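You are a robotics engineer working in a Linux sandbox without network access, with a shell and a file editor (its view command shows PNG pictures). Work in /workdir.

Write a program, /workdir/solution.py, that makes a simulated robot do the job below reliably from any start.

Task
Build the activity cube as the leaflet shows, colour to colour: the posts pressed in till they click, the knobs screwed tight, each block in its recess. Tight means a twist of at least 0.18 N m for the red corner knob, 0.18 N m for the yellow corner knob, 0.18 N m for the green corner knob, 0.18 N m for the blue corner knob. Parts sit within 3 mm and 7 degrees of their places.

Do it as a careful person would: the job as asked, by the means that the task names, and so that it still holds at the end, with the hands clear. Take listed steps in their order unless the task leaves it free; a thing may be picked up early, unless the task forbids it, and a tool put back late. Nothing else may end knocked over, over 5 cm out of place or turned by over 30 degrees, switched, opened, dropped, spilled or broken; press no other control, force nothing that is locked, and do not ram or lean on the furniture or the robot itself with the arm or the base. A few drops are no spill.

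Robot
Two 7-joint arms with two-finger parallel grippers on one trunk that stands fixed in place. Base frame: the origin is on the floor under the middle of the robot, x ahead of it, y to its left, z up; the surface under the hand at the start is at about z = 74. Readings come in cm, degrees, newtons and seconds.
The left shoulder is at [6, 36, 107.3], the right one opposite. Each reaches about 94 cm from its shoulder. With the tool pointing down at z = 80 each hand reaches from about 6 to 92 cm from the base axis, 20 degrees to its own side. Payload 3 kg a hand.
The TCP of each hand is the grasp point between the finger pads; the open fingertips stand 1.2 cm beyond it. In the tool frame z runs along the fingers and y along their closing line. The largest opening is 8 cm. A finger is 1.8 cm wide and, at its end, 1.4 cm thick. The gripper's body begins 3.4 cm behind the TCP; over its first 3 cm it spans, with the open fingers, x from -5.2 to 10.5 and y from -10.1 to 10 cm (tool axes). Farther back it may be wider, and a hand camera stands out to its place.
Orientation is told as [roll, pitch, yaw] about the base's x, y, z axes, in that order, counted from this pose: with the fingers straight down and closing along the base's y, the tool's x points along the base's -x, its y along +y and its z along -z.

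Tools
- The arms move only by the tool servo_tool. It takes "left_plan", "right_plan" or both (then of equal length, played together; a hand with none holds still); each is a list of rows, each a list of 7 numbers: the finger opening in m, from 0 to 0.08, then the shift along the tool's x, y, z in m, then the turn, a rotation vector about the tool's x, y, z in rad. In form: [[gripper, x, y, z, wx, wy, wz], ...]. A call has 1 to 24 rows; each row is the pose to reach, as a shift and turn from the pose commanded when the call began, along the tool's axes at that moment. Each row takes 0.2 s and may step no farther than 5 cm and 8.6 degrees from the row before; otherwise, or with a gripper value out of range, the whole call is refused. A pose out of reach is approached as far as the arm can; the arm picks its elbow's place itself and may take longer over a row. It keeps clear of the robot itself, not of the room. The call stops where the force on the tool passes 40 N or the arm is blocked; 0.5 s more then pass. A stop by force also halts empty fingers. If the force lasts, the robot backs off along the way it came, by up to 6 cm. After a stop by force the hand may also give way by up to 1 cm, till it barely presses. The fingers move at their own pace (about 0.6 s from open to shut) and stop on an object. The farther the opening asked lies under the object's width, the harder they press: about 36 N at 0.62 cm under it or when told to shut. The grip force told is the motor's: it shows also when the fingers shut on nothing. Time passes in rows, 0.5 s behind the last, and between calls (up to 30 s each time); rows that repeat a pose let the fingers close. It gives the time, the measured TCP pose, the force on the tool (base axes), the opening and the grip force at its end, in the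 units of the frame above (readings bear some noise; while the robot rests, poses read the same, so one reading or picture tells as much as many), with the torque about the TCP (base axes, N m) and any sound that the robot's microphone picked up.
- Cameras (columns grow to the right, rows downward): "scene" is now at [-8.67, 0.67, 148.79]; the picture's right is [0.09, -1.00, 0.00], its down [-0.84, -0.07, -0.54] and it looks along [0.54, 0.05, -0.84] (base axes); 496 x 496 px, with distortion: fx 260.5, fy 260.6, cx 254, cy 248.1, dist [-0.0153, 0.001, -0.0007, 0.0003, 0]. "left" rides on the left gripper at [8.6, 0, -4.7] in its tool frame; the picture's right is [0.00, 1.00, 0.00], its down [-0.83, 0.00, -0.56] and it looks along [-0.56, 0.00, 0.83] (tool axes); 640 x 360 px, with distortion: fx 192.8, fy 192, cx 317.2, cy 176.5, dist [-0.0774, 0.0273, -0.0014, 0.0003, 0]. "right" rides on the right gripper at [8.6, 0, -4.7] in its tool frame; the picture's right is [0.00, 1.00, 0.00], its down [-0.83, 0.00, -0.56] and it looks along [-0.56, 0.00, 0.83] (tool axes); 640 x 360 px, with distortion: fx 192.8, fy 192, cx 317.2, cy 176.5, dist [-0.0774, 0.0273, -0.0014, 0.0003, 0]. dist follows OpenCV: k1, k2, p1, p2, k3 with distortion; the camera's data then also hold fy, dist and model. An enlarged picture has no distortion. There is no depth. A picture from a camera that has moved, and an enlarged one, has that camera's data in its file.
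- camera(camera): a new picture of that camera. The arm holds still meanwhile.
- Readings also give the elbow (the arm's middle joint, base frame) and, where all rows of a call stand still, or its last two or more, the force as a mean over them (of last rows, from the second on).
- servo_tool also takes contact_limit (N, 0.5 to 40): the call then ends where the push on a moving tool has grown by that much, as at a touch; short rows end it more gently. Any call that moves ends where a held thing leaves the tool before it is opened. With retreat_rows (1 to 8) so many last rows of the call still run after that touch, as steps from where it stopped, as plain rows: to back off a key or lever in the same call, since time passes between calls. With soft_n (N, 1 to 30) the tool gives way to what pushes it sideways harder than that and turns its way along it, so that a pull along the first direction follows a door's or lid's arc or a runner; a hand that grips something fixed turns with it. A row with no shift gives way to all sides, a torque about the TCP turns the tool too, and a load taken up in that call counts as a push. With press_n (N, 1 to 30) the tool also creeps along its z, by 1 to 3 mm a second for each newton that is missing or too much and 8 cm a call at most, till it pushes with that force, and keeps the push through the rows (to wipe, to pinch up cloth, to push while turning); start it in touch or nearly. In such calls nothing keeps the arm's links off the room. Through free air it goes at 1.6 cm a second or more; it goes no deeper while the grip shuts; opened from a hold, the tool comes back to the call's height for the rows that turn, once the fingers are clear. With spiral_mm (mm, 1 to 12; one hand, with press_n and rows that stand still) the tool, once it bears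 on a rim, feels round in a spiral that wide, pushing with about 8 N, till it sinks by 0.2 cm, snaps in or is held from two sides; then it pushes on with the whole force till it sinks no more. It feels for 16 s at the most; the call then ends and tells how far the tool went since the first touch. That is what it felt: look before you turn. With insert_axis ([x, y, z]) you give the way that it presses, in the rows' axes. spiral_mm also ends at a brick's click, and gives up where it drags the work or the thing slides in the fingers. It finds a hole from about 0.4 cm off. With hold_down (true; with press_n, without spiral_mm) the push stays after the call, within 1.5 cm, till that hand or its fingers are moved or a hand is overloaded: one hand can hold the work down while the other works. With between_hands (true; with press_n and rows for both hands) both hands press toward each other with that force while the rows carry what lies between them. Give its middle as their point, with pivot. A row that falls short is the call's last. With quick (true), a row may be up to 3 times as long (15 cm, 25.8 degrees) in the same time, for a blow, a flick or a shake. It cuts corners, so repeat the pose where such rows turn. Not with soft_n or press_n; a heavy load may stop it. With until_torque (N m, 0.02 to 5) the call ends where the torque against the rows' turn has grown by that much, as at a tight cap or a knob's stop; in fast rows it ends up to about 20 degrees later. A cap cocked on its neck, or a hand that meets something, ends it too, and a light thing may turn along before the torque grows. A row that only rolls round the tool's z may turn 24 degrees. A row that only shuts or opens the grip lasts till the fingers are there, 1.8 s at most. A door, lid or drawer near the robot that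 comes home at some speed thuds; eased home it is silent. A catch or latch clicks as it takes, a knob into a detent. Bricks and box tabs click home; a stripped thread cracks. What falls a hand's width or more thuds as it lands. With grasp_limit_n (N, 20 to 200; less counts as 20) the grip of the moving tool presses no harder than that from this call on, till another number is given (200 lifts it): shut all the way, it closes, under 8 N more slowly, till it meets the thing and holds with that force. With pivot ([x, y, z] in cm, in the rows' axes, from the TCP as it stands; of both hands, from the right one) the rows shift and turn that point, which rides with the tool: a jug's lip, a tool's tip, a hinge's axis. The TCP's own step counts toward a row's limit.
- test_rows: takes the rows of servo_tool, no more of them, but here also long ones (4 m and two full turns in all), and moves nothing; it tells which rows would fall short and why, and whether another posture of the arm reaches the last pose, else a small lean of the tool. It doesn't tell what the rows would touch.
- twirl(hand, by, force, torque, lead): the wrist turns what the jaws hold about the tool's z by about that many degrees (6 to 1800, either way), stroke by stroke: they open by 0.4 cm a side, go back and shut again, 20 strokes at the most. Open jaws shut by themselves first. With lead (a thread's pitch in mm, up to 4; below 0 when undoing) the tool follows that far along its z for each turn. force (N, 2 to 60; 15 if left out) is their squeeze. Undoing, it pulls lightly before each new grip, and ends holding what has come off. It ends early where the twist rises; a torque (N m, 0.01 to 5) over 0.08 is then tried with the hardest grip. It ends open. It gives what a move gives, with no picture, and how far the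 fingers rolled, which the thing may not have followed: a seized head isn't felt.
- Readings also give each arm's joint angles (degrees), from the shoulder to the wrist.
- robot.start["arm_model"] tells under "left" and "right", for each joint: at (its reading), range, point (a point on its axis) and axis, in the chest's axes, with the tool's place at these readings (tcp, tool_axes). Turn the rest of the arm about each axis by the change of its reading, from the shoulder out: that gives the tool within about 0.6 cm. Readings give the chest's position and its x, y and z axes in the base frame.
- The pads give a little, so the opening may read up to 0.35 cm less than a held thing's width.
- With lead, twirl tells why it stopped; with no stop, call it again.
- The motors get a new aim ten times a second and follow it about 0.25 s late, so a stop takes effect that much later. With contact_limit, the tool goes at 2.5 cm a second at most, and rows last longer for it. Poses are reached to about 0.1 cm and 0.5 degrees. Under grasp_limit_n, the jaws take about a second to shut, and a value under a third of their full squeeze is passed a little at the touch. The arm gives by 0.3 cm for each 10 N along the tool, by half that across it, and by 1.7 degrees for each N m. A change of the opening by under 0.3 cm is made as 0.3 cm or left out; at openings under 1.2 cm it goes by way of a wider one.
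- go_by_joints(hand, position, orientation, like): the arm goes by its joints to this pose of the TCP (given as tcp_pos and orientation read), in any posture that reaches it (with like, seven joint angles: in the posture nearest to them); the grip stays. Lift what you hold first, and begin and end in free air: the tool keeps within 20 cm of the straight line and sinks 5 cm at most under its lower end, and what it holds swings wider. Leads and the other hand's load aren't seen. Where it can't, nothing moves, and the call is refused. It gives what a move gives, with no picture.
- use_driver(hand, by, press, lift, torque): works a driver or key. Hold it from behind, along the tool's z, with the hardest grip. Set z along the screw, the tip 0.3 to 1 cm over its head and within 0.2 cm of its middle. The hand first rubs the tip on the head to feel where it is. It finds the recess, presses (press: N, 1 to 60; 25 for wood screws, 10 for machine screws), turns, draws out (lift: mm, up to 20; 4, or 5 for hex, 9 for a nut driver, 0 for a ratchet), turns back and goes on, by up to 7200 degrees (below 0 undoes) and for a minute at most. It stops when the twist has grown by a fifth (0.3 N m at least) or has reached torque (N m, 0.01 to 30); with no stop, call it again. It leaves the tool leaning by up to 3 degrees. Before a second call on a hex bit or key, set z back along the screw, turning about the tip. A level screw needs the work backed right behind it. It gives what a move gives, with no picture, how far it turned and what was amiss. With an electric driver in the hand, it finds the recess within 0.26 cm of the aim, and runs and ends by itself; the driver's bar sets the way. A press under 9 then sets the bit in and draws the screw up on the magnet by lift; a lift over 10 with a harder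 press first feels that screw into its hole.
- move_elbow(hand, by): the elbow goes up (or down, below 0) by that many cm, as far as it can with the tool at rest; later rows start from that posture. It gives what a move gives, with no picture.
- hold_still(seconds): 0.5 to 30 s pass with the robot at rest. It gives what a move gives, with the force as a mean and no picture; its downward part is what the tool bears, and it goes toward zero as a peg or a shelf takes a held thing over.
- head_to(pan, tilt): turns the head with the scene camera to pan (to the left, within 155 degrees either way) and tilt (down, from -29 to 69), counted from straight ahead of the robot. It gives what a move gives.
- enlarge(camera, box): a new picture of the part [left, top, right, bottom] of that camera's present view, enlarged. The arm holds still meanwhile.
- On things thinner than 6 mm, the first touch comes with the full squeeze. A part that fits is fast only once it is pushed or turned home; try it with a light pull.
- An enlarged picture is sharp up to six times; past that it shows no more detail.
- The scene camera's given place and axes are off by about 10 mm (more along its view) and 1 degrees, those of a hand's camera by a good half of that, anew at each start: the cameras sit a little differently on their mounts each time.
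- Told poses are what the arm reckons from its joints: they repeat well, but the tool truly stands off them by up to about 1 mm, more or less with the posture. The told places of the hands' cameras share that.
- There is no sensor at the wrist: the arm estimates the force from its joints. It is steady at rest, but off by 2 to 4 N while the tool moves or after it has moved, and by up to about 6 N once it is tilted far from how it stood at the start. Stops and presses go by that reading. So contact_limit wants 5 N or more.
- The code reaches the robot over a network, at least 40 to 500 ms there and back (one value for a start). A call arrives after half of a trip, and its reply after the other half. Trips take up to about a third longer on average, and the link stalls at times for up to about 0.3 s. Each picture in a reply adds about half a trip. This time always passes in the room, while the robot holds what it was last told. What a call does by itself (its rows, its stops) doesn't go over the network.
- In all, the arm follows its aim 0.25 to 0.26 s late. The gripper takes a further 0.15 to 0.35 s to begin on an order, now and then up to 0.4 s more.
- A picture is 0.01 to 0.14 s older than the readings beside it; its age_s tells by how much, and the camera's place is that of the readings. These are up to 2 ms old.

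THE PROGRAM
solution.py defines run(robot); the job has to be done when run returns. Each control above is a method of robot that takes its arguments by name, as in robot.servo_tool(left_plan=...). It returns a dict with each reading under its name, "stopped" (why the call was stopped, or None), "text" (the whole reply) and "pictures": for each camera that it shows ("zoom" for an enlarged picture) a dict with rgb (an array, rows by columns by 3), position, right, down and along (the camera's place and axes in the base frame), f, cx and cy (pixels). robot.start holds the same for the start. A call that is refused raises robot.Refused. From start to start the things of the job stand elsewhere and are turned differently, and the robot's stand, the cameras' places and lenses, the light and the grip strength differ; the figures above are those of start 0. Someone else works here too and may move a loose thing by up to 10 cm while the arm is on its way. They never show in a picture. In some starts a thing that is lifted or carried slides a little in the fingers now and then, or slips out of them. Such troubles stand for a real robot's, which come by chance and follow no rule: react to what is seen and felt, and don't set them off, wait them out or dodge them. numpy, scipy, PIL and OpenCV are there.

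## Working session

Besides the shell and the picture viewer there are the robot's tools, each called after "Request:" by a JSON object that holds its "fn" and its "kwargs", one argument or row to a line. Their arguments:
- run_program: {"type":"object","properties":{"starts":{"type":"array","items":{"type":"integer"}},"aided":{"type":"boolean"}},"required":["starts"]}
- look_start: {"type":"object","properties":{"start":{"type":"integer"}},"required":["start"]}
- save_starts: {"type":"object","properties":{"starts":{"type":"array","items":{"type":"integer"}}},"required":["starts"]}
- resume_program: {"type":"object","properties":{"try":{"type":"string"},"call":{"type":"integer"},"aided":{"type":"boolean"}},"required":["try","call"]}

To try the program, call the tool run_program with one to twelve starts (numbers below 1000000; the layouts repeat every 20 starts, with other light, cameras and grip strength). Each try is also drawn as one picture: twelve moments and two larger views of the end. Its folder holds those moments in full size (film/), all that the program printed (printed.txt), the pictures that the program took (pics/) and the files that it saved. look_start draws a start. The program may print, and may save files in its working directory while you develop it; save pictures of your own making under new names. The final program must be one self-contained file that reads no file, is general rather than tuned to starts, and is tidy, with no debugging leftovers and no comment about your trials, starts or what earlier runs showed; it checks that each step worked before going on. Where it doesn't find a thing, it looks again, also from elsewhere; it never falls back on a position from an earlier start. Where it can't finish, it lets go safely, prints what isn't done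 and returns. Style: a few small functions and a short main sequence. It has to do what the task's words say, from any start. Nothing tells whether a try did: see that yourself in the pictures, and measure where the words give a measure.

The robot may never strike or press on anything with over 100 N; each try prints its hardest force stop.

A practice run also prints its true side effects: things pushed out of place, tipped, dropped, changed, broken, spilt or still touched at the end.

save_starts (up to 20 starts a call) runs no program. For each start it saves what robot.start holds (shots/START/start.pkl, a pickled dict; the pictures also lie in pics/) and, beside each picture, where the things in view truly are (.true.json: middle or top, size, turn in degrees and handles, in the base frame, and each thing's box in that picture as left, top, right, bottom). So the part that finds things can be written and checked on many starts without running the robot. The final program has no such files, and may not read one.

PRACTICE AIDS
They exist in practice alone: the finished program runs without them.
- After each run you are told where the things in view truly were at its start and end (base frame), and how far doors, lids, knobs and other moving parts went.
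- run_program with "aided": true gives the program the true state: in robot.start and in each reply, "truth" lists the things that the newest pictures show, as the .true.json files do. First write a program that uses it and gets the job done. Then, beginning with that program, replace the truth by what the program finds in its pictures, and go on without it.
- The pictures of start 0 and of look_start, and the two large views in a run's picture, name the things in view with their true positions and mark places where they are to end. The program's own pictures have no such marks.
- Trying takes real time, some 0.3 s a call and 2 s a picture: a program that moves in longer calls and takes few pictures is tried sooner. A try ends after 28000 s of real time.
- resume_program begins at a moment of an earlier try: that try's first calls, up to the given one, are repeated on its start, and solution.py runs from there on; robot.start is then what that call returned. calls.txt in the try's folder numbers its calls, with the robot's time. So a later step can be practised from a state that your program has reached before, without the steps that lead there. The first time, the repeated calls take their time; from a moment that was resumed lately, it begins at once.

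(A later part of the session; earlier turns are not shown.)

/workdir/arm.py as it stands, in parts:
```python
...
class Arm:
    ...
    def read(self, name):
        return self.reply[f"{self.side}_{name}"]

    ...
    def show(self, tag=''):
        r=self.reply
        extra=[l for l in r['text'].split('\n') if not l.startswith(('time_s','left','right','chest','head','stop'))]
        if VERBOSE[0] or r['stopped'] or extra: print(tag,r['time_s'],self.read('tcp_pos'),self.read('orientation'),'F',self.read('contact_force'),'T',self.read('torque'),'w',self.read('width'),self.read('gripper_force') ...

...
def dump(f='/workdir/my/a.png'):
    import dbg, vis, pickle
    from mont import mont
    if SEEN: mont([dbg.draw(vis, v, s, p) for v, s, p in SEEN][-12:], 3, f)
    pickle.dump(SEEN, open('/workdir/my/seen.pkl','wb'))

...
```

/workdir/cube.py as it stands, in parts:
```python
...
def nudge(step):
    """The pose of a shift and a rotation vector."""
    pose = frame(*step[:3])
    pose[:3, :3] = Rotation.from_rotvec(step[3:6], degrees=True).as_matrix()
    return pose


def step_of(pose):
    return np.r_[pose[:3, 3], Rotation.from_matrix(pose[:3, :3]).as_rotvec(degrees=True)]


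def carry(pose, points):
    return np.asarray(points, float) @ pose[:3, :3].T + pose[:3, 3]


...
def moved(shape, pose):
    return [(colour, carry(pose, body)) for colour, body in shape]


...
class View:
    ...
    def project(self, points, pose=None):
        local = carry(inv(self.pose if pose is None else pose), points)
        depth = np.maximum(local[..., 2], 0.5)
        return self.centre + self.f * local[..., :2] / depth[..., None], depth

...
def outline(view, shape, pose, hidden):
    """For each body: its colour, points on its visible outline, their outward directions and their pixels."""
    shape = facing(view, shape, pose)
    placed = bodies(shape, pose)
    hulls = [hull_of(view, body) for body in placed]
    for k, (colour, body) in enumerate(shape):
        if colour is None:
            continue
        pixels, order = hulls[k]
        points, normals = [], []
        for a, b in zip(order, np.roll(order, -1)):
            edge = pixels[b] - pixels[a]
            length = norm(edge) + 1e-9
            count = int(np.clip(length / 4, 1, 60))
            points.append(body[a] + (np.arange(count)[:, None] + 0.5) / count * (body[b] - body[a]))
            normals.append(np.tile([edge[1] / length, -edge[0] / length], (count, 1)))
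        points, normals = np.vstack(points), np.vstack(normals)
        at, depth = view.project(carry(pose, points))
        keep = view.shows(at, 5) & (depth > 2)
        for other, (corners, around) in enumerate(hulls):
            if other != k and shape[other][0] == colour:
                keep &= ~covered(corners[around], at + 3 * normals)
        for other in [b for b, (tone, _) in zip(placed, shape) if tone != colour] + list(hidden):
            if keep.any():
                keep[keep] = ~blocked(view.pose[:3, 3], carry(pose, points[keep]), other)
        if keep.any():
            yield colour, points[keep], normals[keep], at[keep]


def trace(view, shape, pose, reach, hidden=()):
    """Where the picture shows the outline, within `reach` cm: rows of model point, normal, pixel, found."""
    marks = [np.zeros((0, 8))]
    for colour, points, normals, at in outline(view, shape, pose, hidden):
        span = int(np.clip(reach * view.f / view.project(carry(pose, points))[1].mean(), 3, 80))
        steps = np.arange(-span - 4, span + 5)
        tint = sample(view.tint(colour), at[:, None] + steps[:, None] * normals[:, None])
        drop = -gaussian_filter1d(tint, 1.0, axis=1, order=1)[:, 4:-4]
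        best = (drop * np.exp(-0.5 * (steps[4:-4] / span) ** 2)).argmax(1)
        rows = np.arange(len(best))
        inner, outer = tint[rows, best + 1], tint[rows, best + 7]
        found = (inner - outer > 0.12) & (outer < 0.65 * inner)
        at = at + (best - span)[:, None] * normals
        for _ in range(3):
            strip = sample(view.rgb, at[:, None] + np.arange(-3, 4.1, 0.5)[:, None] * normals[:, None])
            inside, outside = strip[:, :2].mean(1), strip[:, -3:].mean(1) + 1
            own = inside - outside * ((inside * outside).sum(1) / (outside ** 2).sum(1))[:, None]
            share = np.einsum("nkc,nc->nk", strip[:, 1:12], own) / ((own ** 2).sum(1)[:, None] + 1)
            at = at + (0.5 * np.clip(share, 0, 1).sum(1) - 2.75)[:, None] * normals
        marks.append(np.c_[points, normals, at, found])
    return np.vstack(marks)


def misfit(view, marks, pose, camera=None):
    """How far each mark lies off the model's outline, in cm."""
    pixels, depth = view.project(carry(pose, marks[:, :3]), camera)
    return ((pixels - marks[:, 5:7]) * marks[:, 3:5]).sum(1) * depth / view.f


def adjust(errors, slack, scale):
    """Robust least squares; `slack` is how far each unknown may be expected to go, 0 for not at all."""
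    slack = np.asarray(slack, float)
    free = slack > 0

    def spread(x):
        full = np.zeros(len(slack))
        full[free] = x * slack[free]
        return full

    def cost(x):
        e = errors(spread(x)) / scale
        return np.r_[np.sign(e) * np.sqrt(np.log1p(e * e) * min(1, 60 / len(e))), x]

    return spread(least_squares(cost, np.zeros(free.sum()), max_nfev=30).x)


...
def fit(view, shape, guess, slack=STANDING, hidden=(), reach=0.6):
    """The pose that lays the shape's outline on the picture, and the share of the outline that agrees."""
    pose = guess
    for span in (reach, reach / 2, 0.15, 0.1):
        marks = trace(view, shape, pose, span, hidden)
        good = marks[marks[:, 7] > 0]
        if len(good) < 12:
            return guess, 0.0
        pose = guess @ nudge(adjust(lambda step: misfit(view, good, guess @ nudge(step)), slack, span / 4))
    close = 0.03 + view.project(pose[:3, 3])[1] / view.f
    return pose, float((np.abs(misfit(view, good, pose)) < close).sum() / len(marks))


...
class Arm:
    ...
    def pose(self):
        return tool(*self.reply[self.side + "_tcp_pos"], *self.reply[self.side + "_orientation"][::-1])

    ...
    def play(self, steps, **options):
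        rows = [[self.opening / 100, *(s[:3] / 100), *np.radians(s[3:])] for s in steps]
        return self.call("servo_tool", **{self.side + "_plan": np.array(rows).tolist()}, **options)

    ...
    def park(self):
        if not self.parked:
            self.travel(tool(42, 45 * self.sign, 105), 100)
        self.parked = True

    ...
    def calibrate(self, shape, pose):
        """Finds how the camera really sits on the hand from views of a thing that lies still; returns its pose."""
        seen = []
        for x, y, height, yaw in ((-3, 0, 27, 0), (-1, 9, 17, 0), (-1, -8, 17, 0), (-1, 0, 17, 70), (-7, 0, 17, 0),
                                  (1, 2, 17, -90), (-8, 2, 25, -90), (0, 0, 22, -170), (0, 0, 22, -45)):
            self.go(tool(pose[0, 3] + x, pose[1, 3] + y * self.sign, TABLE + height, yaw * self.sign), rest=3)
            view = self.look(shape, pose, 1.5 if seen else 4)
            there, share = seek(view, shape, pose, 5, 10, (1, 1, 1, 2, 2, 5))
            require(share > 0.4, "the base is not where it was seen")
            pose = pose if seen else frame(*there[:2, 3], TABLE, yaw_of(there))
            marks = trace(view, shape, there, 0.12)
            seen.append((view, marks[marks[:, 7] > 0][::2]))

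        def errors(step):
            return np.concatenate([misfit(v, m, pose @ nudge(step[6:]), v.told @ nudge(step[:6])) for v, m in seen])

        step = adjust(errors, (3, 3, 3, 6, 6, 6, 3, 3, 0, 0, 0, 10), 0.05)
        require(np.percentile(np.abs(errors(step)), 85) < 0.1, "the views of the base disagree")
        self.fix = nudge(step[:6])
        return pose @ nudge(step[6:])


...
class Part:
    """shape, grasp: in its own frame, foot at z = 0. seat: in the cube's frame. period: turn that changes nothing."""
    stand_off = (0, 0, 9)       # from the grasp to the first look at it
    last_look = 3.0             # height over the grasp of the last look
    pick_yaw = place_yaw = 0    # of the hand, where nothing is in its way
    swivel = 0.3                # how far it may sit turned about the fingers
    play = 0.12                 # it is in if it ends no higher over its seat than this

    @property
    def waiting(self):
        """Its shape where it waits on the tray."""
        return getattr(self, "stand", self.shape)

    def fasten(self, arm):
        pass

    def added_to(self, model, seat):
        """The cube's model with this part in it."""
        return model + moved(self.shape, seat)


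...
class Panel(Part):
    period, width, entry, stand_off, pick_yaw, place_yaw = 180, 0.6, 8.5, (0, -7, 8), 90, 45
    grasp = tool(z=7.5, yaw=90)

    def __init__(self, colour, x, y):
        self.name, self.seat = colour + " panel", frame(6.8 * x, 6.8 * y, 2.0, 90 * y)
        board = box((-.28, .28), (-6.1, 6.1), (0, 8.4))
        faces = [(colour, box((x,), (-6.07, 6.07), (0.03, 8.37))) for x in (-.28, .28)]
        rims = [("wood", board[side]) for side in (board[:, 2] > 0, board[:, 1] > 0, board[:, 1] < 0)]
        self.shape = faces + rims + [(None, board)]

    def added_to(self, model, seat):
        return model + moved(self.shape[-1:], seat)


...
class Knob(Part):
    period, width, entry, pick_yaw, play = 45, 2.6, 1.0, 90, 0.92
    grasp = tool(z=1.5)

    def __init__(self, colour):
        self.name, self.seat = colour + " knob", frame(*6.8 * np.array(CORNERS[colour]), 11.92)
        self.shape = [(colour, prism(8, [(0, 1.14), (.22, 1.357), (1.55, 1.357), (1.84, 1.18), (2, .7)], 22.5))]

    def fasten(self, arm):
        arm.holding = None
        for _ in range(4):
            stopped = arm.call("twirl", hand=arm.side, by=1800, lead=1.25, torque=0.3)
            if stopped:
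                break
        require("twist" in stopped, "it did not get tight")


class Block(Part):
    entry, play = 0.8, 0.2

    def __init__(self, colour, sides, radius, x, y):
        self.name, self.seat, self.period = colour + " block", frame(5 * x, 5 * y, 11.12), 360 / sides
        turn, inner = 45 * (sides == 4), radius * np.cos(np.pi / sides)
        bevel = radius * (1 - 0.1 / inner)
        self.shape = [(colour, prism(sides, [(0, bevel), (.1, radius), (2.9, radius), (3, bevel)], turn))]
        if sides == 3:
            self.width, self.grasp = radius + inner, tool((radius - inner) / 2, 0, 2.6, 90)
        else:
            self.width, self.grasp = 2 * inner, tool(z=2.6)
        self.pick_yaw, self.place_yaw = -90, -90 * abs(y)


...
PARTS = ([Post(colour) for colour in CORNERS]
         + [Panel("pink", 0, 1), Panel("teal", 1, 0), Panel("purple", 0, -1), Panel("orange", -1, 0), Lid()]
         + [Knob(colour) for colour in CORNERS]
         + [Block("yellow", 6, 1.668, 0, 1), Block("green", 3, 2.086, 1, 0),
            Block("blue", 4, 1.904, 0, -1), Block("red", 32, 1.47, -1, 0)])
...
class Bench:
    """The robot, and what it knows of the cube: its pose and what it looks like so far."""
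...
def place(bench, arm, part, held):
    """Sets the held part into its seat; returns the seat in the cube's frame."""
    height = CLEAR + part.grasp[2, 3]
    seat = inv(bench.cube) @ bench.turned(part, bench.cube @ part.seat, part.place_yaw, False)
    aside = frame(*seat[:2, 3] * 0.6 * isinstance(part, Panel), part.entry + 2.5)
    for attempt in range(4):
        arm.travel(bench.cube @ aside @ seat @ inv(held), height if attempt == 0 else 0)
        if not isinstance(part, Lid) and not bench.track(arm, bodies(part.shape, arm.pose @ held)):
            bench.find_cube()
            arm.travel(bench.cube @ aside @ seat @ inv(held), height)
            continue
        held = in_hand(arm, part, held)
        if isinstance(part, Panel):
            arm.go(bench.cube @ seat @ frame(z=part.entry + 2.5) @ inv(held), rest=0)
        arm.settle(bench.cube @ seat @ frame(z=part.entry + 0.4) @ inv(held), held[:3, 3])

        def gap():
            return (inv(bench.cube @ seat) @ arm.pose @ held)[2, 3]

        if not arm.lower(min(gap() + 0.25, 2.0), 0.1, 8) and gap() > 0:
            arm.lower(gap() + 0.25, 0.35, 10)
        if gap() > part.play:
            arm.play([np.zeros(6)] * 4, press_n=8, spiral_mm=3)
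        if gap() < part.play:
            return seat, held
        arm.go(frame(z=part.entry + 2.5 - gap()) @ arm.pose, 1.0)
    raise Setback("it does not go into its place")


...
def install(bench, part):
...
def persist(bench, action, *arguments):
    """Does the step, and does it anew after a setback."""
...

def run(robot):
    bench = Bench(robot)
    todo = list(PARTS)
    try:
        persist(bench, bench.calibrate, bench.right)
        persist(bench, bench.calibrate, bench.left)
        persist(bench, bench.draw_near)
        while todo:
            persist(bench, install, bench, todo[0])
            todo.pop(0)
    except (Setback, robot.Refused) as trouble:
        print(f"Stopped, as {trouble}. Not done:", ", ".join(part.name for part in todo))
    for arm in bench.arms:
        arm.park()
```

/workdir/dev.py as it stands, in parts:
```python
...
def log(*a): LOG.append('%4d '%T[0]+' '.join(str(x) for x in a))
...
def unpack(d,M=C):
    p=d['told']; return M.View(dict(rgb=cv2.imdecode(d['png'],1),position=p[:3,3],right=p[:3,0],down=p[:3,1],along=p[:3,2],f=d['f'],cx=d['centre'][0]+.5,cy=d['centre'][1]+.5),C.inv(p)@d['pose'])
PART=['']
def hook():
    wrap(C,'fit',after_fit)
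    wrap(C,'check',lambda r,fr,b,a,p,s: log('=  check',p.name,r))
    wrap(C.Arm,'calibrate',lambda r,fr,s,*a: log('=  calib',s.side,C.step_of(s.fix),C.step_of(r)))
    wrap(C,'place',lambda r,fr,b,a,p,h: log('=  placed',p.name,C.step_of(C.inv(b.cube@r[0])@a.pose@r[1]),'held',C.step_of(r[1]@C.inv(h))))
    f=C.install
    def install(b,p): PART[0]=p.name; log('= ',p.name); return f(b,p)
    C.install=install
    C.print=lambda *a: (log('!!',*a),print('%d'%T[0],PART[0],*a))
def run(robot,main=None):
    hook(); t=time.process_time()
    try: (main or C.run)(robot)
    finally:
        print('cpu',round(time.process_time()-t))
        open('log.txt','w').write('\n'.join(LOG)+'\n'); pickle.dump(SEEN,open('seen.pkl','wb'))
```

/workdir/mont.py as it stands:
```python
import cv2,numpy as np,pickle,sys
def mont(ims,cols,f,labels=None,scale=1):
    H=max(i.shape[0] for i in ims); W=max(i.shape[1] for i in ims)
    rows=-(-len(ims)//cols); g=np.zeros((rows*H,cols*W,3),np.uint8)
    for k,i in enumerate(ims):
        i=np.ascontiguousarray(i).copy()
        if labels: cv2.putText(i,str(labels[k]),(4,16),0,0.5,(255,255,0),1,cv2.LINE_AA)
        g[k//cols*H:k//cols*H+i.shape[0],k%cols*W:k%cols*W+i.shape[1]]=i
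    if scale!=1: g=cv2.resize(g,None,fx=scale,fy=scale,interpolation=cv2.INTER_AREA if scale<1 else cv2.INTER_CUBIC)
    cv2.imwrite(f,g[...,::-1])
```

```bash
cd /workdir && for r in 9 2; do echo == $r; grep -E '^ +[0-9]+ (=|!)' runs/018_start$r/log.txt | cut -c1-200; done
```

```text
== 9
  38 =  calib right [-0.39 -0.79  1.2  -0.1   0.13  0.21] [65.55  5.2  74.    0.    0.   -0.41]
  75 =  calib left [-0.22 -0.06  0.68  0.33 -0.17  0.03] [65.66  5.16 74.    0.    0.   -0.25]
  92 =  blue post
 125 =  placed blue post [ 0.03  0.02  0.   -0.43  0.21  0.27] held [ 0.1   0.02  0.12  0.53 -1.39  0.03]
 127 ! r servo {'press_n': 12} [66.71, 12.12, 83.92] [0.3, 1.5, -0.3] F [-4.3, -2.2, 12.3] w 2.16  ['heard: snap']
 132 =  check blue post (array([ 0.15, -0.01,  0.08,  0.05, -1.41,  0.06]), 0.9545454545454546)
 132 =  green post
 165 =  placed green post [ 0.1   0.06  0.15  0.04 -0.04  0.01] held [ 0.06  0.02 -0.02 -0.14 -0.34  0.05]
 172 ! r servo {'press_n': 26} [66.65, -1.51, 83.94] [-0.1, 0.2, -0.4] F [-7.4, -3.2, 25.5] w 2.16  ['heard: snap']
 177 =  check green post (array([ 0.08, -0.08,  0.06, -0.02, -1.13, -5.21]), 0.7755102040816326)
 177 =  yellow post
 213 ! r servo {'contact_limit': 8} [53.09, -1.46, 83.95] [0.6, 0.1, 0.0] F [-1.0, 3.6, -1.1] w 2.16 stopped in row 20 (right hand): TOUCH ['heard: snap']
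 213 =  placed yellow post [-0.04  0.    0.08  0.09 -0.11  0.03] held [ 0.03  0.03 -0.04  0.51 -0.21  0.08]
 217 =  check yellow post (array([-0.04, -0.03,  0.04, -0.16,  0.18, -1.19]), 0.8076923076923077)
 217 =  red post
 252 =  placed red post [ 0.06  0.02 -0.04 -0.02 -0.04 -0.32] held [ 0.12  0.03  0.1   0.02 -1.04  0.11]
 255 ! r servo {'press_n': 17} [53.23, 12.12, 83.87] [0.0, 0.7, -0.3] F [-7.6, -3.5, 17.2] w 2.19  ['heard: snap']
 260 =  check red post (array([ 0.16, -0.1 ,  0.14, -0.18, -1.78, -4.78]), 0.8541666666666666)
 260 =  pink panel
 301 =  placed pink panel [ 0.01  0.05  0.06  0.4  -0.03 -0.14] held [ 0.2   0.   -0.09 -0.17 -0.1   0.26]
 307 =  check pink panel (array([ 0.28, -0.43,  0.28, -2.45,  0.06,  1.53]), 0.5)
 307 =  teal panel
 347 =  placed teal panel [ 0.1   0.04 -0.04 -0.1  -0.39  0.32] held [ 0.12  0.03 -0.   -0.21 -0.2   0.2 ]
 351 =  check teal panel (array([-0.1 ,  0.18,  0.31,  0.87, -0.84,  0.62]), 0.7907949790794979)
 351 =  purple panel
 395 =  placed purple panel [-0.07 -0.01 -0.02 -0.08  0.15 -0.07] held [ 0.16  0.01 -0.02 -0.15  0.08  0.33]
 400 =  check purple panel (array([ 0.23,  0.37, -0.02,  1.54, -2.11,  0.82]), 0.7534883720930232)
 400 =  orange panel
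 452 ! r servo {'press_n': 8, 'spiral_mm': 3} [53.21, 5.74, 91.47] [0.4, -1.8, 88.8] F [-2.6, -4.0, 8.9] w 0.59  ['the right tool went since the first touch: [0.01, -0.04, -0.43]']
 481 ! r servo {'press_n': 8, 'spiral_mm': 3} [53.06, 6.03, 91.22] [0.1, -0.7, 87.8] F [-4.9, -4.0, 8.7] w 0.59  ['the right tool went since the first touch: [0.18, -0.3, -0.73]']
 490 !! setback: the place is out of reach
 490 !! Stopped, as the place is out of reach. Not done: orange panel, lid, blue knob, green knob, yellow knob, red knob, yellow block, green block, blue block, red block
== 2
  36 =  calib right [ 0.19  0.51 -0.05 -0.37 -0.48 -0.15] [55.41  7.79 74.    0.    0.   -0.04]
  71 =  calib left [-0.31  0.05  0.69 -0.29  0.93  0.16] [55.59  7.84 74.    0.    0.    0.09]
  74 =  blue post
 103 =  placed blue post [ 0.01 -0.01  0.23  0.04  0.15  0.02] held [ 0.13 -0.02 -0.04 -0.04 -0.45  0.01]
 106 ! r servo {'press_n': 17} [62.41, 14.65, 83.94] [-0.1, 0.5, 0.0] F [-5.4, -4.4, 17.3] w 2.18  ['heard: snap']
 111 =  check blue post (array([ 0.11, -0.  ,  0.11,  0.06, -1.22, -0.07]), 0.9545454545454546)
 111 =  green post
 142 =  placed green post [ 0.05 -0.    0.16 -0.23  0.09 -0.11] held [ 0.09 -0.03  0.   -0.07 -0.51  0.02]
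 145 ! r servo {'press_n': 17} [62.41, 1.07, 83.94] [-0.2, 0.4, -0.1] F [-5.2, -3.1, 16.1] w 2.21  ['heard: snap']
 150 =  check green post (array([ 0.09,  0.02,  0.04,  0.07, -0.77, -0.17]), 0.963302752293578)
 150 =  yellow post
 197 ! r servo {'press_n': 8, 'spiral_mm': 3} [48.66, 1.15, 83.98] [-0.7, -0.7, -1.1] F [3.2, -2.7, 9.8] w 2.21  ['the right tool went since the first touch: [-0.17, 0.04, -0.07]']
 197 =  placed yellow post [-0.01  0.02  0.12 -0.63 -0.84 -1.29] held [ 0.08 -0.02 -0.04 -0.07 -0.14  0.04]
 202 ! r servo {'press_n': 22} [48.64, 1.11, 83.83] [-0.2, -0.1, -0.3] F [-1.4, -10.9, 24.1] w 2.21  ['heard: snap']
 206 =  check yellow post (array([ 0.13,  0.02,  0.09,  0.13, -1.33, -0.19]), 0.9380530973451328)
 206 =  red post
 239 ! r servo {'contact_limit': 10} [48.68, 14.73, 83.94] [0.1, 0.2, -0.3] F [0.9, 1.5, 0.7] w 2.18 stopped in row 3 (right hand): TOUCH ['heard: snap']
 239 =  placed red post [-0.01  0.02  0.03  0.09 -0.08 -0.09] held [ 0.06 -0.02 -0.    0.01 -0.28  0.03]
 243 =  check red post (array([-0.02, -0.01,  0.03,  0.05,  0.16, -0.33]), 0.9130434782608695)
 243 =  pink panel
 306 ! r servo {'press_n': 8, 'spiral_mm': 3} [55.06, 14.64, 83.47] [-0.1, 0.2, 0.5] F [4.6, 5.2, 5.8] w 0.6  ['the right tool went since the first touch: [-0.44, -0.11, -0.04]']
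 336 ! r servo {'press_n': 8, 'spiral_mm': 3} [54.79, 14.27, 83.47] [-0.2, 0.6, 1.4] F [0.2, 3.1, -0.8] w 0.6 stopped in row 4 (right hand): it sank and bears again, or is held from two sides ['the ri
 357 =  placed pink panel [-0.04  0.1   0.1   0.02  0.02  0.33] held [ 0.01 -0.02 -0.13 -0.12 -0.42 -0.06]
 361 =  check pink panel (array([ 0.3 , -0.43,  0.2 , -2.99, -0.93,  1.95]), 0.6)
 361 =  teal panel
 405 =  placed teal panel [ 0.06 -0.04 -0.03 -0.13 -0.19 -0.03] held [ 0.01 -0.03  0.01 -0.21  0.43  0.05]
 409 =  check teal panel (array([-0.1 , -0.04,  0.24,  0.07, -0.75, -0.03]), 0.9495798319327731)
 409 =  purple panel
 453 =  placed purple panel [ 0.03  0.02 -0.08  0.02  0.15 -0.04] held [-0.01 -0.02  0.08 -0.15  0.48 -0.02]
 457 =  check purple panel (array([ 0.28,  0.09, -0.17,  0.87, -1.32,  0.37]), 0.9056603773584906)
 457 =  orange panel
 517 ! r servo {'press_n': 8, 'spiral_mm': 3} [48.27, 6.94, 83.52] [-0.2, 0.0, 90.6] F [-4.2, 1.9, 8.9] w 0.6  ['the right tool went since the first touch: [-0.03, -0.38, -0.02]']
 541 ! r servo {'press_n': 8, 'spiral_mm': 3} [48.32, 6.7, 83.5] [-1.0, 0.2, 90.5] F [1.6, 1.0, -1.3] w 0.6 stopped in row 4 (right hand): it sank and bears again, or is held from two sides ['the righ
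 575 ! r servo {'press_n': 8, 'spiral_mm': 3} [47.95, 7.0, 83.46] [-0.3, 0.9, 86.4] F [-5.8, 6.0, 5.9] w 0.6  ['the right tool went since the first touch: [-0.43, 0.08, -0.05]']
 610 ! r servo {'press_n': 8, 'spiral_mm': 3} [47.32, 6.97, 83.44] [-0.2, 0.6, 82.1] F [-5.5, 2.2, 8.4] w 0.6  ['the right tool went since the first touch: [-0.63, 0.03, -0.02]']
 613 !! setback: it does not go into its place
 613 !! Stopped, as it does not go into its place. Not done: orange panel, lid, blue knob, green knob, yellow knob, red knob, yellow block, green block, blue block, red block
```

```bash
cd /workdir && awk '/=  orange panel/{f=1} f' runs/018_start9/log.txt | grep -v survey | cut -c1-200
```

```text
 400 =  orange panel
 402   r servo  [59.96, 5.26, 100.05] [0.0, -0.1, 0.3] F [-0.6, 0.3, 1.2] w 2.0  
 406   r servo  [42.06, -45.01, 105.02] [0.0, 0.0, 0.3] F [1.0, 1.8, -0.1] w 2.0  
 410   r servo  [61.01, -17.96, 92.02] [0.1, 0.1, 89.8] F [-0.4, 0.6, 2.1] w 2.3  
 412   r servo  [60.98, -17.78, 89.9] [0.0, 0.1, 90.2] F [-2.2, 1.7, 1.4] w 2.3  
 412   fit inspect 106 [ 67.76 -17.72  74.4   -0.09] d [-0.15 -0.07  0.    0.    0.   -0.14] 0.79
 414   r servo  [67.67, -17.65, 89.84] [0.0, -0.4, 89.8] F [-1.2, 2.3, 2.2] w 2.3  
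 415   r servo  [67.85, -17.8, 84.91] [0.0, 0.1, 89.8] F [1.9, 2.4, 1.4] w 2.3  
 415   fit pick 107 [ 67.74 -17.75  74.4    0.21] d [-0.02 -0.03  0.    0.    0.    0.3 ] 0.72
 417   r servo  [67.71, -17.8, 84.44] [0.0, 0.1, 90.3] F [0.4, 3.5, 1.0] w 2.3  
 418   r servo  [67.71, -17.72, 84.36] [0.0, 0.1, 90.3] F [-1.1, 1.8, -0.5] w 2.3  
 420 . r servo {'contact_limit': 10} [67.71, -17.72, 81.9] [0.0, 0.2, 90.3] F [-1.1, 2.3, 3.7] w 2.3  
 422   r servo  [67.71, -17.72, 81.9] [0.0, 0.1, 90.3] F [-1.5, 2.0, 3.7] w 0.59  
 424   r servo  [67.7, -17.75, 84.89] [0.0, 0.1, 90.3] F [-0.2, 1.2, 2.1] w 0.59  
 425   r servo  [67.73, -17.77, 97.46] [0.0, 0.1, 90.2] F [0.5, 1.8, -0.2] w 0.59  
 427   r servo  [49.0, 5.31, 97.55] [-0.1, 0.2, 90.2] F [0.6, 1.3, 0.5] w 0.59  
 428   r servo  [49.0, 5.42, 94.54] [0.1, -0.3, 90.2] F [-0.8, 1.3, 1.6] w 0.59  
 428   fit track 108 [59.98  5.35 74.05  0.07] d [ 0.07 -0.01  0.05  0.    0.    0.02] 0.91
 428   fit in_hand 109  d [ 0.48 -0.05 -0.33 -0.3  -0.13  0.03] 0.85
 430   r servo  [53.12, 5.82, 94.31] [-0.4, 0.1, 90.0] F [-1.6, 0.7, 4.0] w 0.59  
 432   r servo  [53.1, 5.73, 91.98] [-0.3, 0.2, 90.0] F [0.6, 0.7, -0.1] w 0.59  
 433   r servo  [53.14, 5.82, 92.12] [-0.4, 0.4, 90.0] F [-0.8, -0.5, -0.7] w 0.59  
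 435 . r servo {'contact_limit': 8} [53.15, 5.81, 91.94] [-0.3, 0.1, 90.0] F [0.5, -0.2, 2.1] w 0.59 stopped in row 7 (right hand): TOUCH 
 452 ! r servo {'press_n': 8, 'spiral_mm': 3} [53.21, 5.74, 91.47] [0.4, -1.8, 88.8] F [-2.6, -4.0, 8.9] w 0.59  ['the right tool went since the first touch: [0.01, -0.04, -0.43]']
 454   r servo  [53.16, 5.87, 93.92] [0.2, -1.7, 89.3] F [-0.2, 2.8, 0.4] w 0.59  
 455   r servo  [49.02, 5.85, 94.29] [-0.4, 0.0, 90.3] F [1.3, 2.2, -0.6] w 0.59  
 455   fit track 110 [59.73  5.58 74.05 -2.64] d [-0.26  0.24  0.05  0.    0.   -2.71] 0.92
 455   fit in_hand 111  d [ 0.02 -0.01 -0.17 -0.11 -2.13  0.08] 0.87
 457   r servo  [52.84, 6.38, 94.03] [-0.4, 2.3, 87.5] F [-1.0, -0.2, 1.2] w 0.59  
 458   r servo  [52.95, 6.37, 91.98] [-0.5, 2.3, 87.5] F [0.5, 3.4, 1.3] w 0.59  
 459   r servo  [52.95, 6.37, 91.98] [-0.5, 2.3, 87.5] F [0.4, 3.5, 1.1] w 0.59  
 461   r servo  [52.84, 6.36, 91.99] [-0.5, 2.3, 87.5] F [0.8, 3.1, 0.9] w 0.59  
 462   r servo  [52.84, 6.35, 91.97] [-0.5, 2.1, 87.5] F [0.7, 2.6, 3.3] w 0.59  
 464 . r servo {'contact_limit': 8} [52.85, 6.36, 91.97] [-0.5, 2.2, 87.6] F [-0.8, 2.2, 1.2] w 0.59 stopped in row 5 (right hand): TOUCH 
 481 ! r servo {'press_n': 8, 'spiral_mm': 3} [53.06, 6.03, 91.22] [0.1, -0.7, 87.8] F [-4.9, -4.0, 8.7] w 0.59  ['the right tool went since the first touch: [0.18, -0.3, -0.73]']
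 482   r servo  [53.11, 6.16, 93.74] [-0.3, -0.4, 87.4] F [1.6, 2.8, 0.2] w 0.59  
 484   r servo  [48.88, 6.55, 94.04] [-0.5, 2.1, 87.3] F [0.3, 2.4, -0.6] w 0.59  
 484   fit track 112 [59.66  5.94 74.04 -4.13] d [-0.09  0.35  0.04  0.    0.   -1.49] 0.92
 484   fit in_hand 113  d [-0.05  0.   -0.15 -0.06 -4.04  0.04] 0.89
 486   r servo  [52.25, 6.82, 93.9] [-0.5, 5.9, 86.5] F [-0.1, 3.7, 1.5] w 0.59  
 487   r servo  [52.53, 6.7, 93.36] [-0.6, 5.9, 85.9] F [-0.2, 3.9, 0.8] w 0.59  
 488   r servo  [52.96, 6.57, 92.15] [-0.6, 5.9, 85.4] F [-0.9, 0.9, 1.1] w 0.59  
 489   r servo  [52.96, 6.57, 92.15] [-0.6, 5.9, 85.4] F [-0.8, 0.9, 1.2] w 0.59  
 490   r servo  [53.04, 6.52, 91.89] [-0.6, 5.9, 84.9] F [0.3, 3.3, 1.9] w 0.59  
 490 !! setback: the place is out of reach
 490 !! Stopped, as the place is out of reach. Not done: orange panel, lid, blue knob, green knob, yellow knob, red knob, yellow block, green block, blue block, red block
 491   r servo  [53.02, 6.55, 92.79] [-0.6, 6.0, 84.9] F [0.3, 0.6, 1.4] w 0.59  
 495   r servo  [42.08, -45.01, 104.84] [-0.1, -0.1, 0.0] F [1.2, 0.0, -0.6] w 0.59  
```

```bash
cd /workdir && cat > show.py <<'E'
"""python show.py RUN[_START] idx idx ... -> my/a.png"""
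import sys,glob,pickle,cv2,numpy as np
sys.path.insert(0,'/workdir')
import cube as C, dev
from mont import mont
def folder(run):
    a=str(run).split('_'); return glob.glob(f'/workdir/runs/{int(a[0]):03d}_start'+(a[1] if len(a)>1 else '*'))[0]
def load(run): return pickle.load(open(folder(run)+'/seen.pkl','rb'))
def draw(view,shape,pose,hidden=()):
    im=view.rgb.astype(np.uint8).copy(); m=C.trace(view,shape,pose,.12,hidden)
    if len(m)==0: return im
    at=view.project(C.carry(pose,m[:,:3]))[0]; e=np.abs(C.misfit(view,m,pose)); close=.03+view.project(pose[:3,3])[1]/view.f
    for a,k,x in zip(at,m,e): cv2.circle(im,tuple(np.int32(a*8)),8,(255,255,255) if k[7] and x<close else ((0,255,255) if k[7] else (0,0,0)),-1,cv2.LINE_AA,3)
    return im
if __name__=='__main__':
    S=load(sys.argv[1]); I=[int(a) for a in sys.argv[2:]]
    ims=[draw(dev.unpack(S[i]['view']),S[i]['shape'],S[i]['pose'],S[i]['hidden']) for i in I]
    mont(ims,2 if len(I) in(2,4) else 3,'/workdir/my/a.png',[f"{i} {S[i]['who']} {S[i]['part']} {S[i]['share']:.2f}" for i in I],scale=1 if len(I)<5 else .75)
E
grep -E 'fit in_hand' runs/018_start9/log.txt; grep -E 'fit in_hand' runs/018_start2/log.txt; python show.py 18_9 $(grep -E 'fit in_hand' runs/018_start9/log.txt | awk '{print $4}' | sed -n '5p;6p;8p;10p')
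```

```text
 117   fit in_hand 23  d [ 0.1   0.02  0.12  0.53 -1.39  0.03] 0.89
 157   fit in_hand 35  d [ 0.06  0.02 -0.02 -0.14 -0.34  0.05] 0.92
 205   fit in_hand 47  d [ 0.03  0.03 -0.04  0.51 -0.21  0.08] 0.87
 241   fit in_hand 59  d [ 0.12  0.03  0.1   0.02 -1.04  0.11] 0.9
 287   fit in_hand 71  d [ 0.2   0.   -0.09 -0.17 -0.1   0.26] 0.93
 332   fit in_hand 85  d [ 0.12  0.03 -0.   -0.21 -0.2   0.2 ] 0.81
 379   fit in_hand 97  d [ 0.16  0.01 -0.02 -0.15  0.08  0.33] 0.86
 428   fit in_hand 109  d [ 0.48 -0.05 -0.33 -0.3  -0.13  0.03] 0.85
 455   fit in_hand 111  d [ 0.02 -0.01 -0.17 -0.11 -2.13  0.08] 0.87
 484   fit in_hand 113  d [-0.05  0.   -0.15 -0.06 -4.04  0.04] 0.89
  96   fit in_hand 22  d [ 0.13 -0.02 -0.04 -0.04 -0.45  0.01] 0.96
 136   fit in_hand 34  d [ 0.09 -0.03  0.   -0.07 -0.51  0.02] 0.97
 173   fit in_hand 46  d [ 0.08 -0.02 -0.04 -0.07 -0.14  0.04] 0.92
 228   fit in_hand 58  d [ 0.06 -0.02 -0.    0.01 -0.28  0.03] 0.91
 271   fit in_hand 70  d [ 0.08 -0.02 -0.16 -0.11 -0.63  0.03] 0.86
 310   fit in_hand 72  d [ 0.01  0.   -0.06  0.01 -0.28 -0.06] 0.81
 340   fit in_hand 74  d [-0.09  0.    0.1  -0.02  0.49 -0.03] 0.91
 389   fit in_hand 88  d [ 0.01 -0.03  0.01 -0.21  0.43  0.05] 0.99
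 439   fit in_hand 100  d [-0.01 -0.02  0.08 -0.15  0.48 -0.02] 0.94
 485   fit in_hand 112  d [ 0.11 -0.   -0.28 -0.09 -0.51 -0.04] 0.88
 521   fit in_hand 114  d [ 0.01 -0.   -0.03 -0.01 -0.31 -0.02] 0.86
 546   fit in_hand 116  d [ 0.01  0.   -0.03 -0.05 -0.19 -0.02] 0.85
 580   fit in_hand 118  d [-0.06 -0.   -0.02 -0.04 -0.24  0.03] 0.79
```

View /workdir/my/a.png

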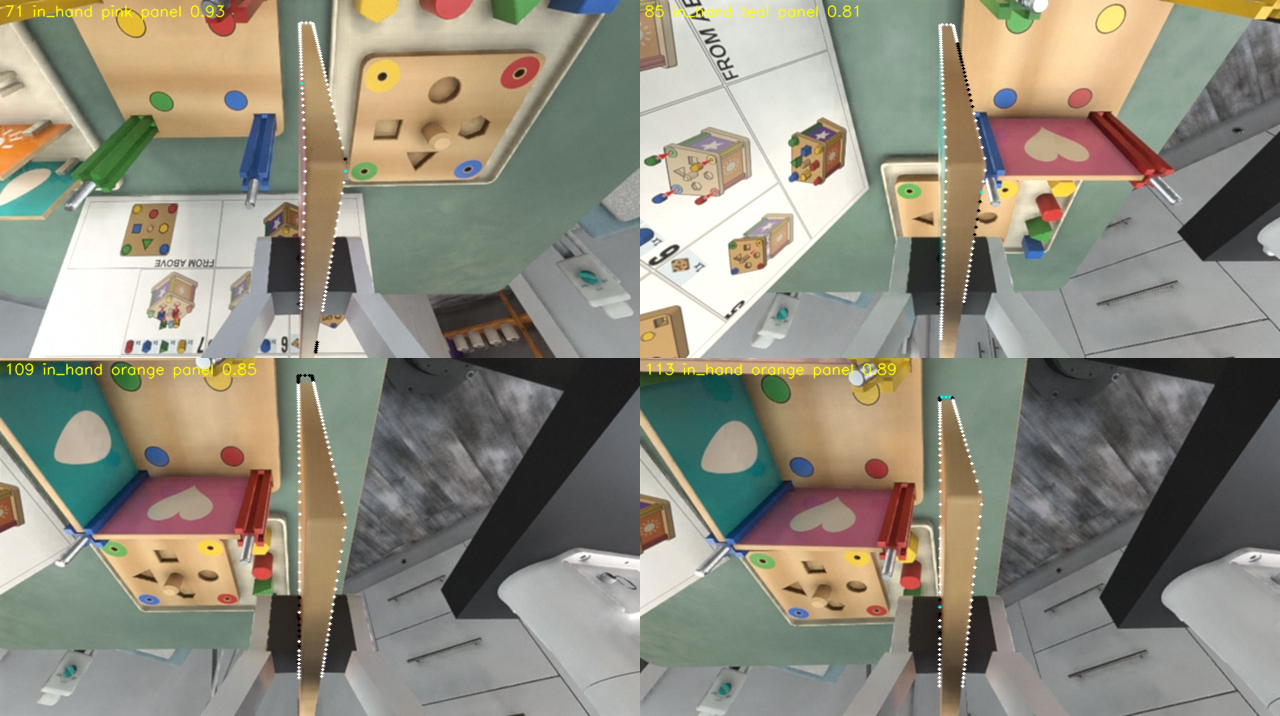

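```bash
cd /workdir && python - <<'E'
s=open('cube.py').read()
def rep(a,b,n=1):
    global s
    assert s.count(a)>=1,a
    s=s.replace(a,b)
rep('''    """For each body: its colour, points on its visible outline, their outward directions and their pixels."""''',
'''    """For each body: its colour, points on its visible outline, their outward directions, pixels and weights."""''')
rep("        points, normals = [], []\n","        points, normals, weights = [], [], []\n")
rep('''        points, normals = np.vstack(points), np.vstack(normals)
''','''            weights += [min(1, 4 / count)] * count
        points, normals, weights = np.vstack(points), np.vstack(normals), np.array(weights)
''')
rep("yield colour, points[keep], normals[keep], at[keep]","yield colour, points[keep], normals[keep], at[keep], weights[keep]")
rep("rows of model point, normal, pixel, found.","rows of model point, normal, pixel, found, weight.")
rep("np.zeros((0, 8))]","np.zeros((0, 9))]")
rep("for colour, points, normals, at in outline","for colour, points, normals, at, weights in outline")
rep("np.c_[points, normals, at, found]","np.c_[points, normals, at, found, weights]")
rep("def adjust(errors, slack, scale):","def adjust(errors, weights, slack, scale):")
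rep("np.log1p(e * e) * min(1, 60 / len(e)))","np.log1p(e * e) * weights * min(1, 60 / weights.sum()))")
rep('''        pose = guess @ nudge(adjust(lambda step: misfit(view, good, guess @ nudge(step)), slack, span / 4))
''','''        step = adjust(lambda x: misfit(view, good, guess @ nudge(x)) + x[6], good[:, 8], (*slack, 0.02), span / 4)
        pose = guess @ nudge(step)
''')
rep("(np.abs(misfit(view, good, pose)) < close)","(np.abs(misfit(view, good, pose) + step[6]) < close)")
rep("step = adjust(errors, (3, 3, 3, 6, 6, 6, 3, 3, 0, 0, 0, 10), 0.05)","weights = np.concatenate([marks[:, 8] for _, marks in seen])\n        step = adjust(errors, weights, (3, 3, 3, 6, 6, 6, 3, 3, 0, 0, 0, 10), 0.05)")
open('cube.py','w').write(s)
E
cat > my/ih.py <<'E'
import sys; sys.path.insert(0,'/workdir')
import show,dev,numpy as np,cube as C
P={p.name:p for p in C.PARTS}
for run in sys.argv[1:]:
    S=show.load(run)
    last=None
    for i,e in enumerate(S):
        if e['who']=='in_hand':
            p=P[e['part']]; v=dev.unpack(e['view'])
            held=C.inv(p.grasp)
            pose,share=C.fit(v,C.moved(p.shape,held),e['guess'],(.3,.1,.4,.3,2,p.swivel),e['hidden'],.5)
            d=C.inv(e['guess'])@pose
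            print(run,i,p.name,C.step_of(d),'foot',(d@held)[:3,3]-held[:3,3],round(share,2))
E
python my/ih.py 18_9 18_2
```

```text
18_9 23 blue post [-0.02  0.03  0.18  0.55 -0.93 -0.  ] foot [-0.17 -0.06  0.18] 0.89
18_9 35 green post [-0.    0.03 -0.01 -0.08 -0.03  0.05] foot [-0.01  0.04 -0.01] 0.91
18_9 47 yellow post [ 0.02  0.02 -0.05  0.48 -0.1  -0.02] foot [ 0.   -0.05 -0.05] 0.86
18_9 59 red post [ 0.07  0.03  0.12  0.04 -0.92  0.16] foot [-0.07  0.02  0.12] 0.89
18_9 71 pink panel [ 0.12  0.03  0.03 -0.1   0.23  0.1 ] foot [0.15 0.04 0.03] 0.93
18_9 85 teal panel [ 0.09  0.04  0.04 -0.16 -0.08  0.16] foot [0.07 0.06 0.04] 0.83
18_9 97 purple panel [ 0.09  0.04  0.09 -0.12  0.36  0.2 ] foot [0.14 0.05 0.09] 0.85
18_9 109 orange panel [ 0.22 -0.01 -0.14 -0.31 -0.83  0.06] foot [ 0.11  0.03 -0.14] 0.96
18_9 111 orange panel [ 0.2  -0.   -0.17 -0.26 -2.06  0.04] foot [-0.07  0.03 -0.17] 0.96
18_9 113 orange panel [-0.23 -0.01 -0.18 -0.29 -2.31 -0.04] foot [-0.54  0.03 -0.19] 0.76
18_2 22 blue post [ 0.06 -0.02  0.   -0.05 -0.21  0.02] foot [ 0.02 -0.02  0.  ] 0.97
18_2 34 green post [ 0.06 -0.03  0.02 -0.1  -0.39  0.05] foot [-0.01 -0.01  0.02] 0.97
18_2 46 yellow post [ 0.09 -0.02 -0.05 -0.05 -0.2   0.03] foot [ 0.06 -0.01 -0.05] 0.91
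18_2 58 red post [ 0.07 -0.02 -0.01 -0.02 -0.31  0.05] foot [ 0.02 -0.02 -0.01] 0.91
18_2 70 pink panel [-0.04 -0.03  0.09 -0.09  0.    0.07] foot [-0.04 -0.02  0.09] 0.89
18_2 72 pink panel [-0.04 -0.03  0.04 -0.06 -0.2   0.01] foot [-0.07 -0.02  0.04] 0.89
18_2 74 pink panel [-0.01 -0.02 -0.1  -0.07 -0.53 -0.03] foot [-0.08 -0.01 -0.1 ] 0.93
18_2 88 teal panel [-0.01 -0.03  0.04 -0.17  0.3   0.04] foot [ 0.03 -0.    0.04] 0.99
18_2 100 purple panel [-0.01 -0.03  0.11 -0.12  0.28 -0.01] foot [ 0.02 -0.01  0.11] 0.95
18_2 112 orange panel [-0.06 -0.02  0.12 -0.09  0.16  0.06] foot [-0.04 -0.01  0.12] 0.91
18_2 114 orange panel [-0.08 -0.02  0.09 -0.06  0.15  0.07] foot [-0.06 -0.02  0.09] 0.9
18_2 116 orange panel [-0.08 -0.02  0.08 -0.11  0.01  0.07] foot [-0.08 -0.01  0.08] 0.88
18_2 118 orange panel [-0.14 -0.02 -0.01 -0.11  0.04  0.13] foot [-0.13 -0.01 -0.01] 0.81
```

```bash
cd /workdir && python - <<'E'
s=open('cube.py').read()
def rep(a,b,n=1):
    global s
    assert s.count(a)>=1,a
    s=s.replace(a,b)
rep("play = 0.12 ","play = 0.4  ")
rep("period, width, entry, stand_off, pick_yaw, place_yaw = 180, 0.6, 8.5, (0, -7, 8), 90, 45","period, width, entry, play, stand_off, pick_yaw, place_yaw = 180, 0.6, 8.5, 0.7, (0, -7, 8), 90, 45")
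rep("pick_yaw, play = 45, 2.6, 1.0, 90, 0.92","pick_yaw, play = 45, 2.6, 1.0, 90, 1.1")
rep("entry, play = 0.8, 0.2","entry, play = 0.8, 0.3")
rep("        if gap() > part.play:\n","        if gap() > part.play and attempt:\n")
open('cube.py','w').write(s)

s=open('dev.py').read()
rep('''    def install(b,p): PART[0]=p.name; log('= ',p.name); return f(b,p)
''','''    def install(b,p):
        PART[0]=p.name; b.right.play([np.zeros(6)]) if MARK else None; log('= ',p.name,'call',N[0])
        STATES.append(dict(call=N[0],part=p.name,bench=freeze(b))); return f(b,p)
''')
rep("def hook():",'''N=[0];STATES=[];MARK=False
def freeze(b):
    r=b.left.robot
    for o in (b.left,b.right,b.head): o.robot=None
    keep=[a.reply for a in b.arms]
    for a in b.arms: a.reply={k:v for k,v in a.reply.items() if k!='pictures'}
    try: return pickle.dumps(b)
    finally:
        for o in (b.left,b.right,b.head): o.robot=r
        for a,k in zip(b.arms,keep): a.reply=k
class Counter:
    def __init__(s,r): s._r=r
    def __getattr__(s,n):
        v=getattr(s._r,n)
        if n in('start','Refused') or not callable(v): return v
        def g(*a,**k): N[0]+=1; return v(*a,**k)
        return g
def resumed(folder,index):
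    """main that goes on from a saved state"""
    st=pickle.load(open(folder+'/states.pkl','rb'))[index]
    def main(robot):
        b=pickle.loads(st['bench'])
        for o in (b.left,b.right,b.head): o.robot=robot
        N[0]=st['call']
        names=[p.name for p in C.PARTS]
        C.build(b,C.PARTS[names.index(st['part']):])
    return main
def hook():''')
rep("(main or C.run)(robot)","(main or C.run)(Counter(robot))")
rep("pickle.dump(SEEN,open('seen.pkl','wb'))","pickle.dump(SEEN,open('seen.pkl','wb')); pickle.dump(STATES,open('states.pkl','wb'))")
open('dev.py','w').write(s)

s=open('cube.py').read()
i=s.index('def run(robot):')
s=s[:i]+'''def build(bench, todo):
    try:
        if bench.cube is None:
            persist(bench, bench.calibrate, bench.right)
            persist(bench, bench.calibrate, bench.left)
            persist(bench, bench.draw_near)
        while todo:
            persist(bench, install, bench, todo[0])
            todo.pop(0)
    except (Setback, bench.head.robot.Refused) as trouble:
        print(f"Stopped, as {trouble}. Not done:", ", ".join(part.name for part in todo))
    for arm in bench.arms:
        arm.park()


def run(robot):
    build(Bench(robot), list(PARTS))
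'''
open('cube.py','w').write(s)
E
```

```text
(no output)
```

Request:
{"fn": "run_program", "kwargs": {
  "starts": [2,3]
}}

```text
start 2: the program ran to its end; ended at 1490 s after 593 calls; force stops 0; side effects: none; picture: runs/019_start2/film.png
truly, at the start (base frame, cm): cube base middle [55.4, 7.8, 75.0], turned -90.0 degrees; orange sun panel middle [57.5, -14.2, 78.6], turned -90.0 degrees; purple star panel middle [45.1, -14.2, 78.6], turned -90.0 degrees; teal raindrop panel middle [63.7, -14.2, 78.6], turned -90.0 degrees; pink heart panel middle [51.3, -14.2, 78.6], turned -90.0 degrees; cube lid middle [58.0, 34.3, 76.4], turned -90.0 degrees; red round block middle [44.1, 31.4, 75.9], turned -90.0 degrees; blue square block middle [44.1, 43.0, 75.9], turned -90.0 degrees; green triangle block middle [43.8, 37.7, 75.9], turned -60.0 degrees; yellow hexagon block middle [44.1, 25.6, 75.9], turned -90.0 degrees; red corner post middle [51.3, -24.7, 80.4], turned -90.0 degrees; red corner knob middle [57.5, -30.5, 75.4], turned -135.0 degrees; yellow corner post middle [63.7, -24.7, 80.4], turned -90.0 degrees; yellow corner knob middle [45.1, -30.5, 75.4], turned -135.0 degrees; green corner post middle [45.1, -24.7, 80.4], turned -90.0 degrees; green corner knob middle [63.7, -30.5, 75.4], turned -135.0 degrees
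truly, at the end (base frame, cm): cube base middle [55.2, 7.9, 75.0], turned -89.0 degrees; orange sun panel middle [48.4, 7.9, 80.2], turned -89.0 degrees; purple star panel middle [55.3, 1.1, 80.2], turned -180.0 degrees; teal raindrop panel middle [62.0, 8.1, 80.2], turned -90.0 degrees; pink heart panel middle [55.1, 14.8, 80.2], turned -179.0 degrees; cube lid middle [55.2, 8.0, 86.5], turned -89.0 degrees; red round block middle [50.3, 8.0, 86.6], turned 4.0 degrees; blue square block middle [55.3, 3.1, 86.6], turned -89.0 degrees; green triangle block middle [59.7, 8.5, 86.6], turned -60.0 degrees; yellow hexagon block middle [55.3, 13.0, 86.6], turned -90.0 degrees; red corner post middle [48.3, 14.7, 80.9], turned -89.0 degrees; red corner knob middle [48.3, 14.7, 86.9], turned 127.0 degrees; yellow corner post middle [48.5, 1.1, 80.9], turned -89.0 degrees; yellow corner knob middle [48.5, 1.1, 86.9], turned 126.0 degrees; green corner post middle [62.1, 1.2, 80.9], turned -90.0 degrees; green corner knob middle [62.1, 1.2, 86.9], turned 128.0 degrees
cpu 35

start 3: the program ran to its end; ended at 560 s after 361 calls; force stops 0; side effects: wj blue post knob is still touched; picture: runs/019_start3/film.png
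truly, at the start (base frame, cm): cube base middle [62.2, 3.8, 75.0], turned -91.0 degrees; orange sun panel middle [64.5, -21.3, 78.6], turned -90.0 degrees; purple star panel middle [52.1, -21.3, 78.6], turned -90.0 degrees; teal raindrop panel middle [70.7, -21.3, 78.6], turned -90.0 degrees; pink heart panel middle [58.3, -21.3, 78.6], turned -90.0 degrees; cube lid middle [64.8, 30.1, 76.4], turned -90.0 degrees; red round block middle [50.8, 27.3, 75.9], turned -90.0 degrees; blue square block middle [50.9, 38.9, 75.9], turned -90.0 degrees; green triangle block middle [50.6, 33.5, 75.9], turned -60.0 degrees; yellow hexagon block middle [50.8, 21.5, 75.9], turned -90.0 degrees; red corner post middle [58.3, -31.8, 80.4], turned -90.0 degrees; red corner knob middle [64.5, -37.6, 75.4], turned -135.0 degrees; yellow corner post middle [70.7, -31.8, 80.4], turned -90.0 degrees; yellow corner knob middle [52.1, -37.6, 75.4], turned -135.0 degrees; green corner post middle [52.1, -31.8, 80.4], turned -90.0 degrees; green corner knob middle [70.7, -37.6, 75.4], turned -135.0 degrees
truly, at the end (base frame, cm): cube base middle [60.9, 4.0, 75.0], turned -91.0 degrees; orange sun panel middle [54.1, 4.1, 80.2], turned -91.0 degrees; purple star panel middle [60.7, -2.8, 80.2], turned 178.0 degrees; teal raindrop panel middle [67.7, 3.8, 80.2], turned -91.0 degrees; pink heart panel middle [61.0, 10.9, 80.2], turned 179.0 degrees; cube lid middle [60.8, 4.0, 86.5], turned -91.0 degrees; red round block middle [50.8, 27.3, 75.9], turned -90.0 degrees; blue square block middle [50.9, 38.9, 75.9], turned -90.0 degrees; green triangle block middle [50.6, 33.5, 75.9], turned -60.0 degrees; yellow hexagon block middle [50.8, 21.5, 75.9], turned -90.0 degrees; red corner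 post middle [54.3, 11.0, 80.9], turned -91.0 degrees; red corner knob middle [64.5, -37.6, 75.4], turned -135.0 degrees; yellow corner post middle [53.9, -2.6, 80.9], turned -91.0 degrees; yellow corner knob middle [52.1, -37.6, 75.4], turned -135.0 degrees; green corner post middle [67.5, -3.0, 80.9], turned -91.0 degrees; green corner knob middle [70.7, -37.6, 75.4], turned -135.0 degrees
555 blue knob setback: the place is out of reach
555 blue knob Stopped, as the place is out of reach. Not done: blue knob, green knob, yellow knob, red knob, yellow block, green block, blue block, red block
cpu 26
```

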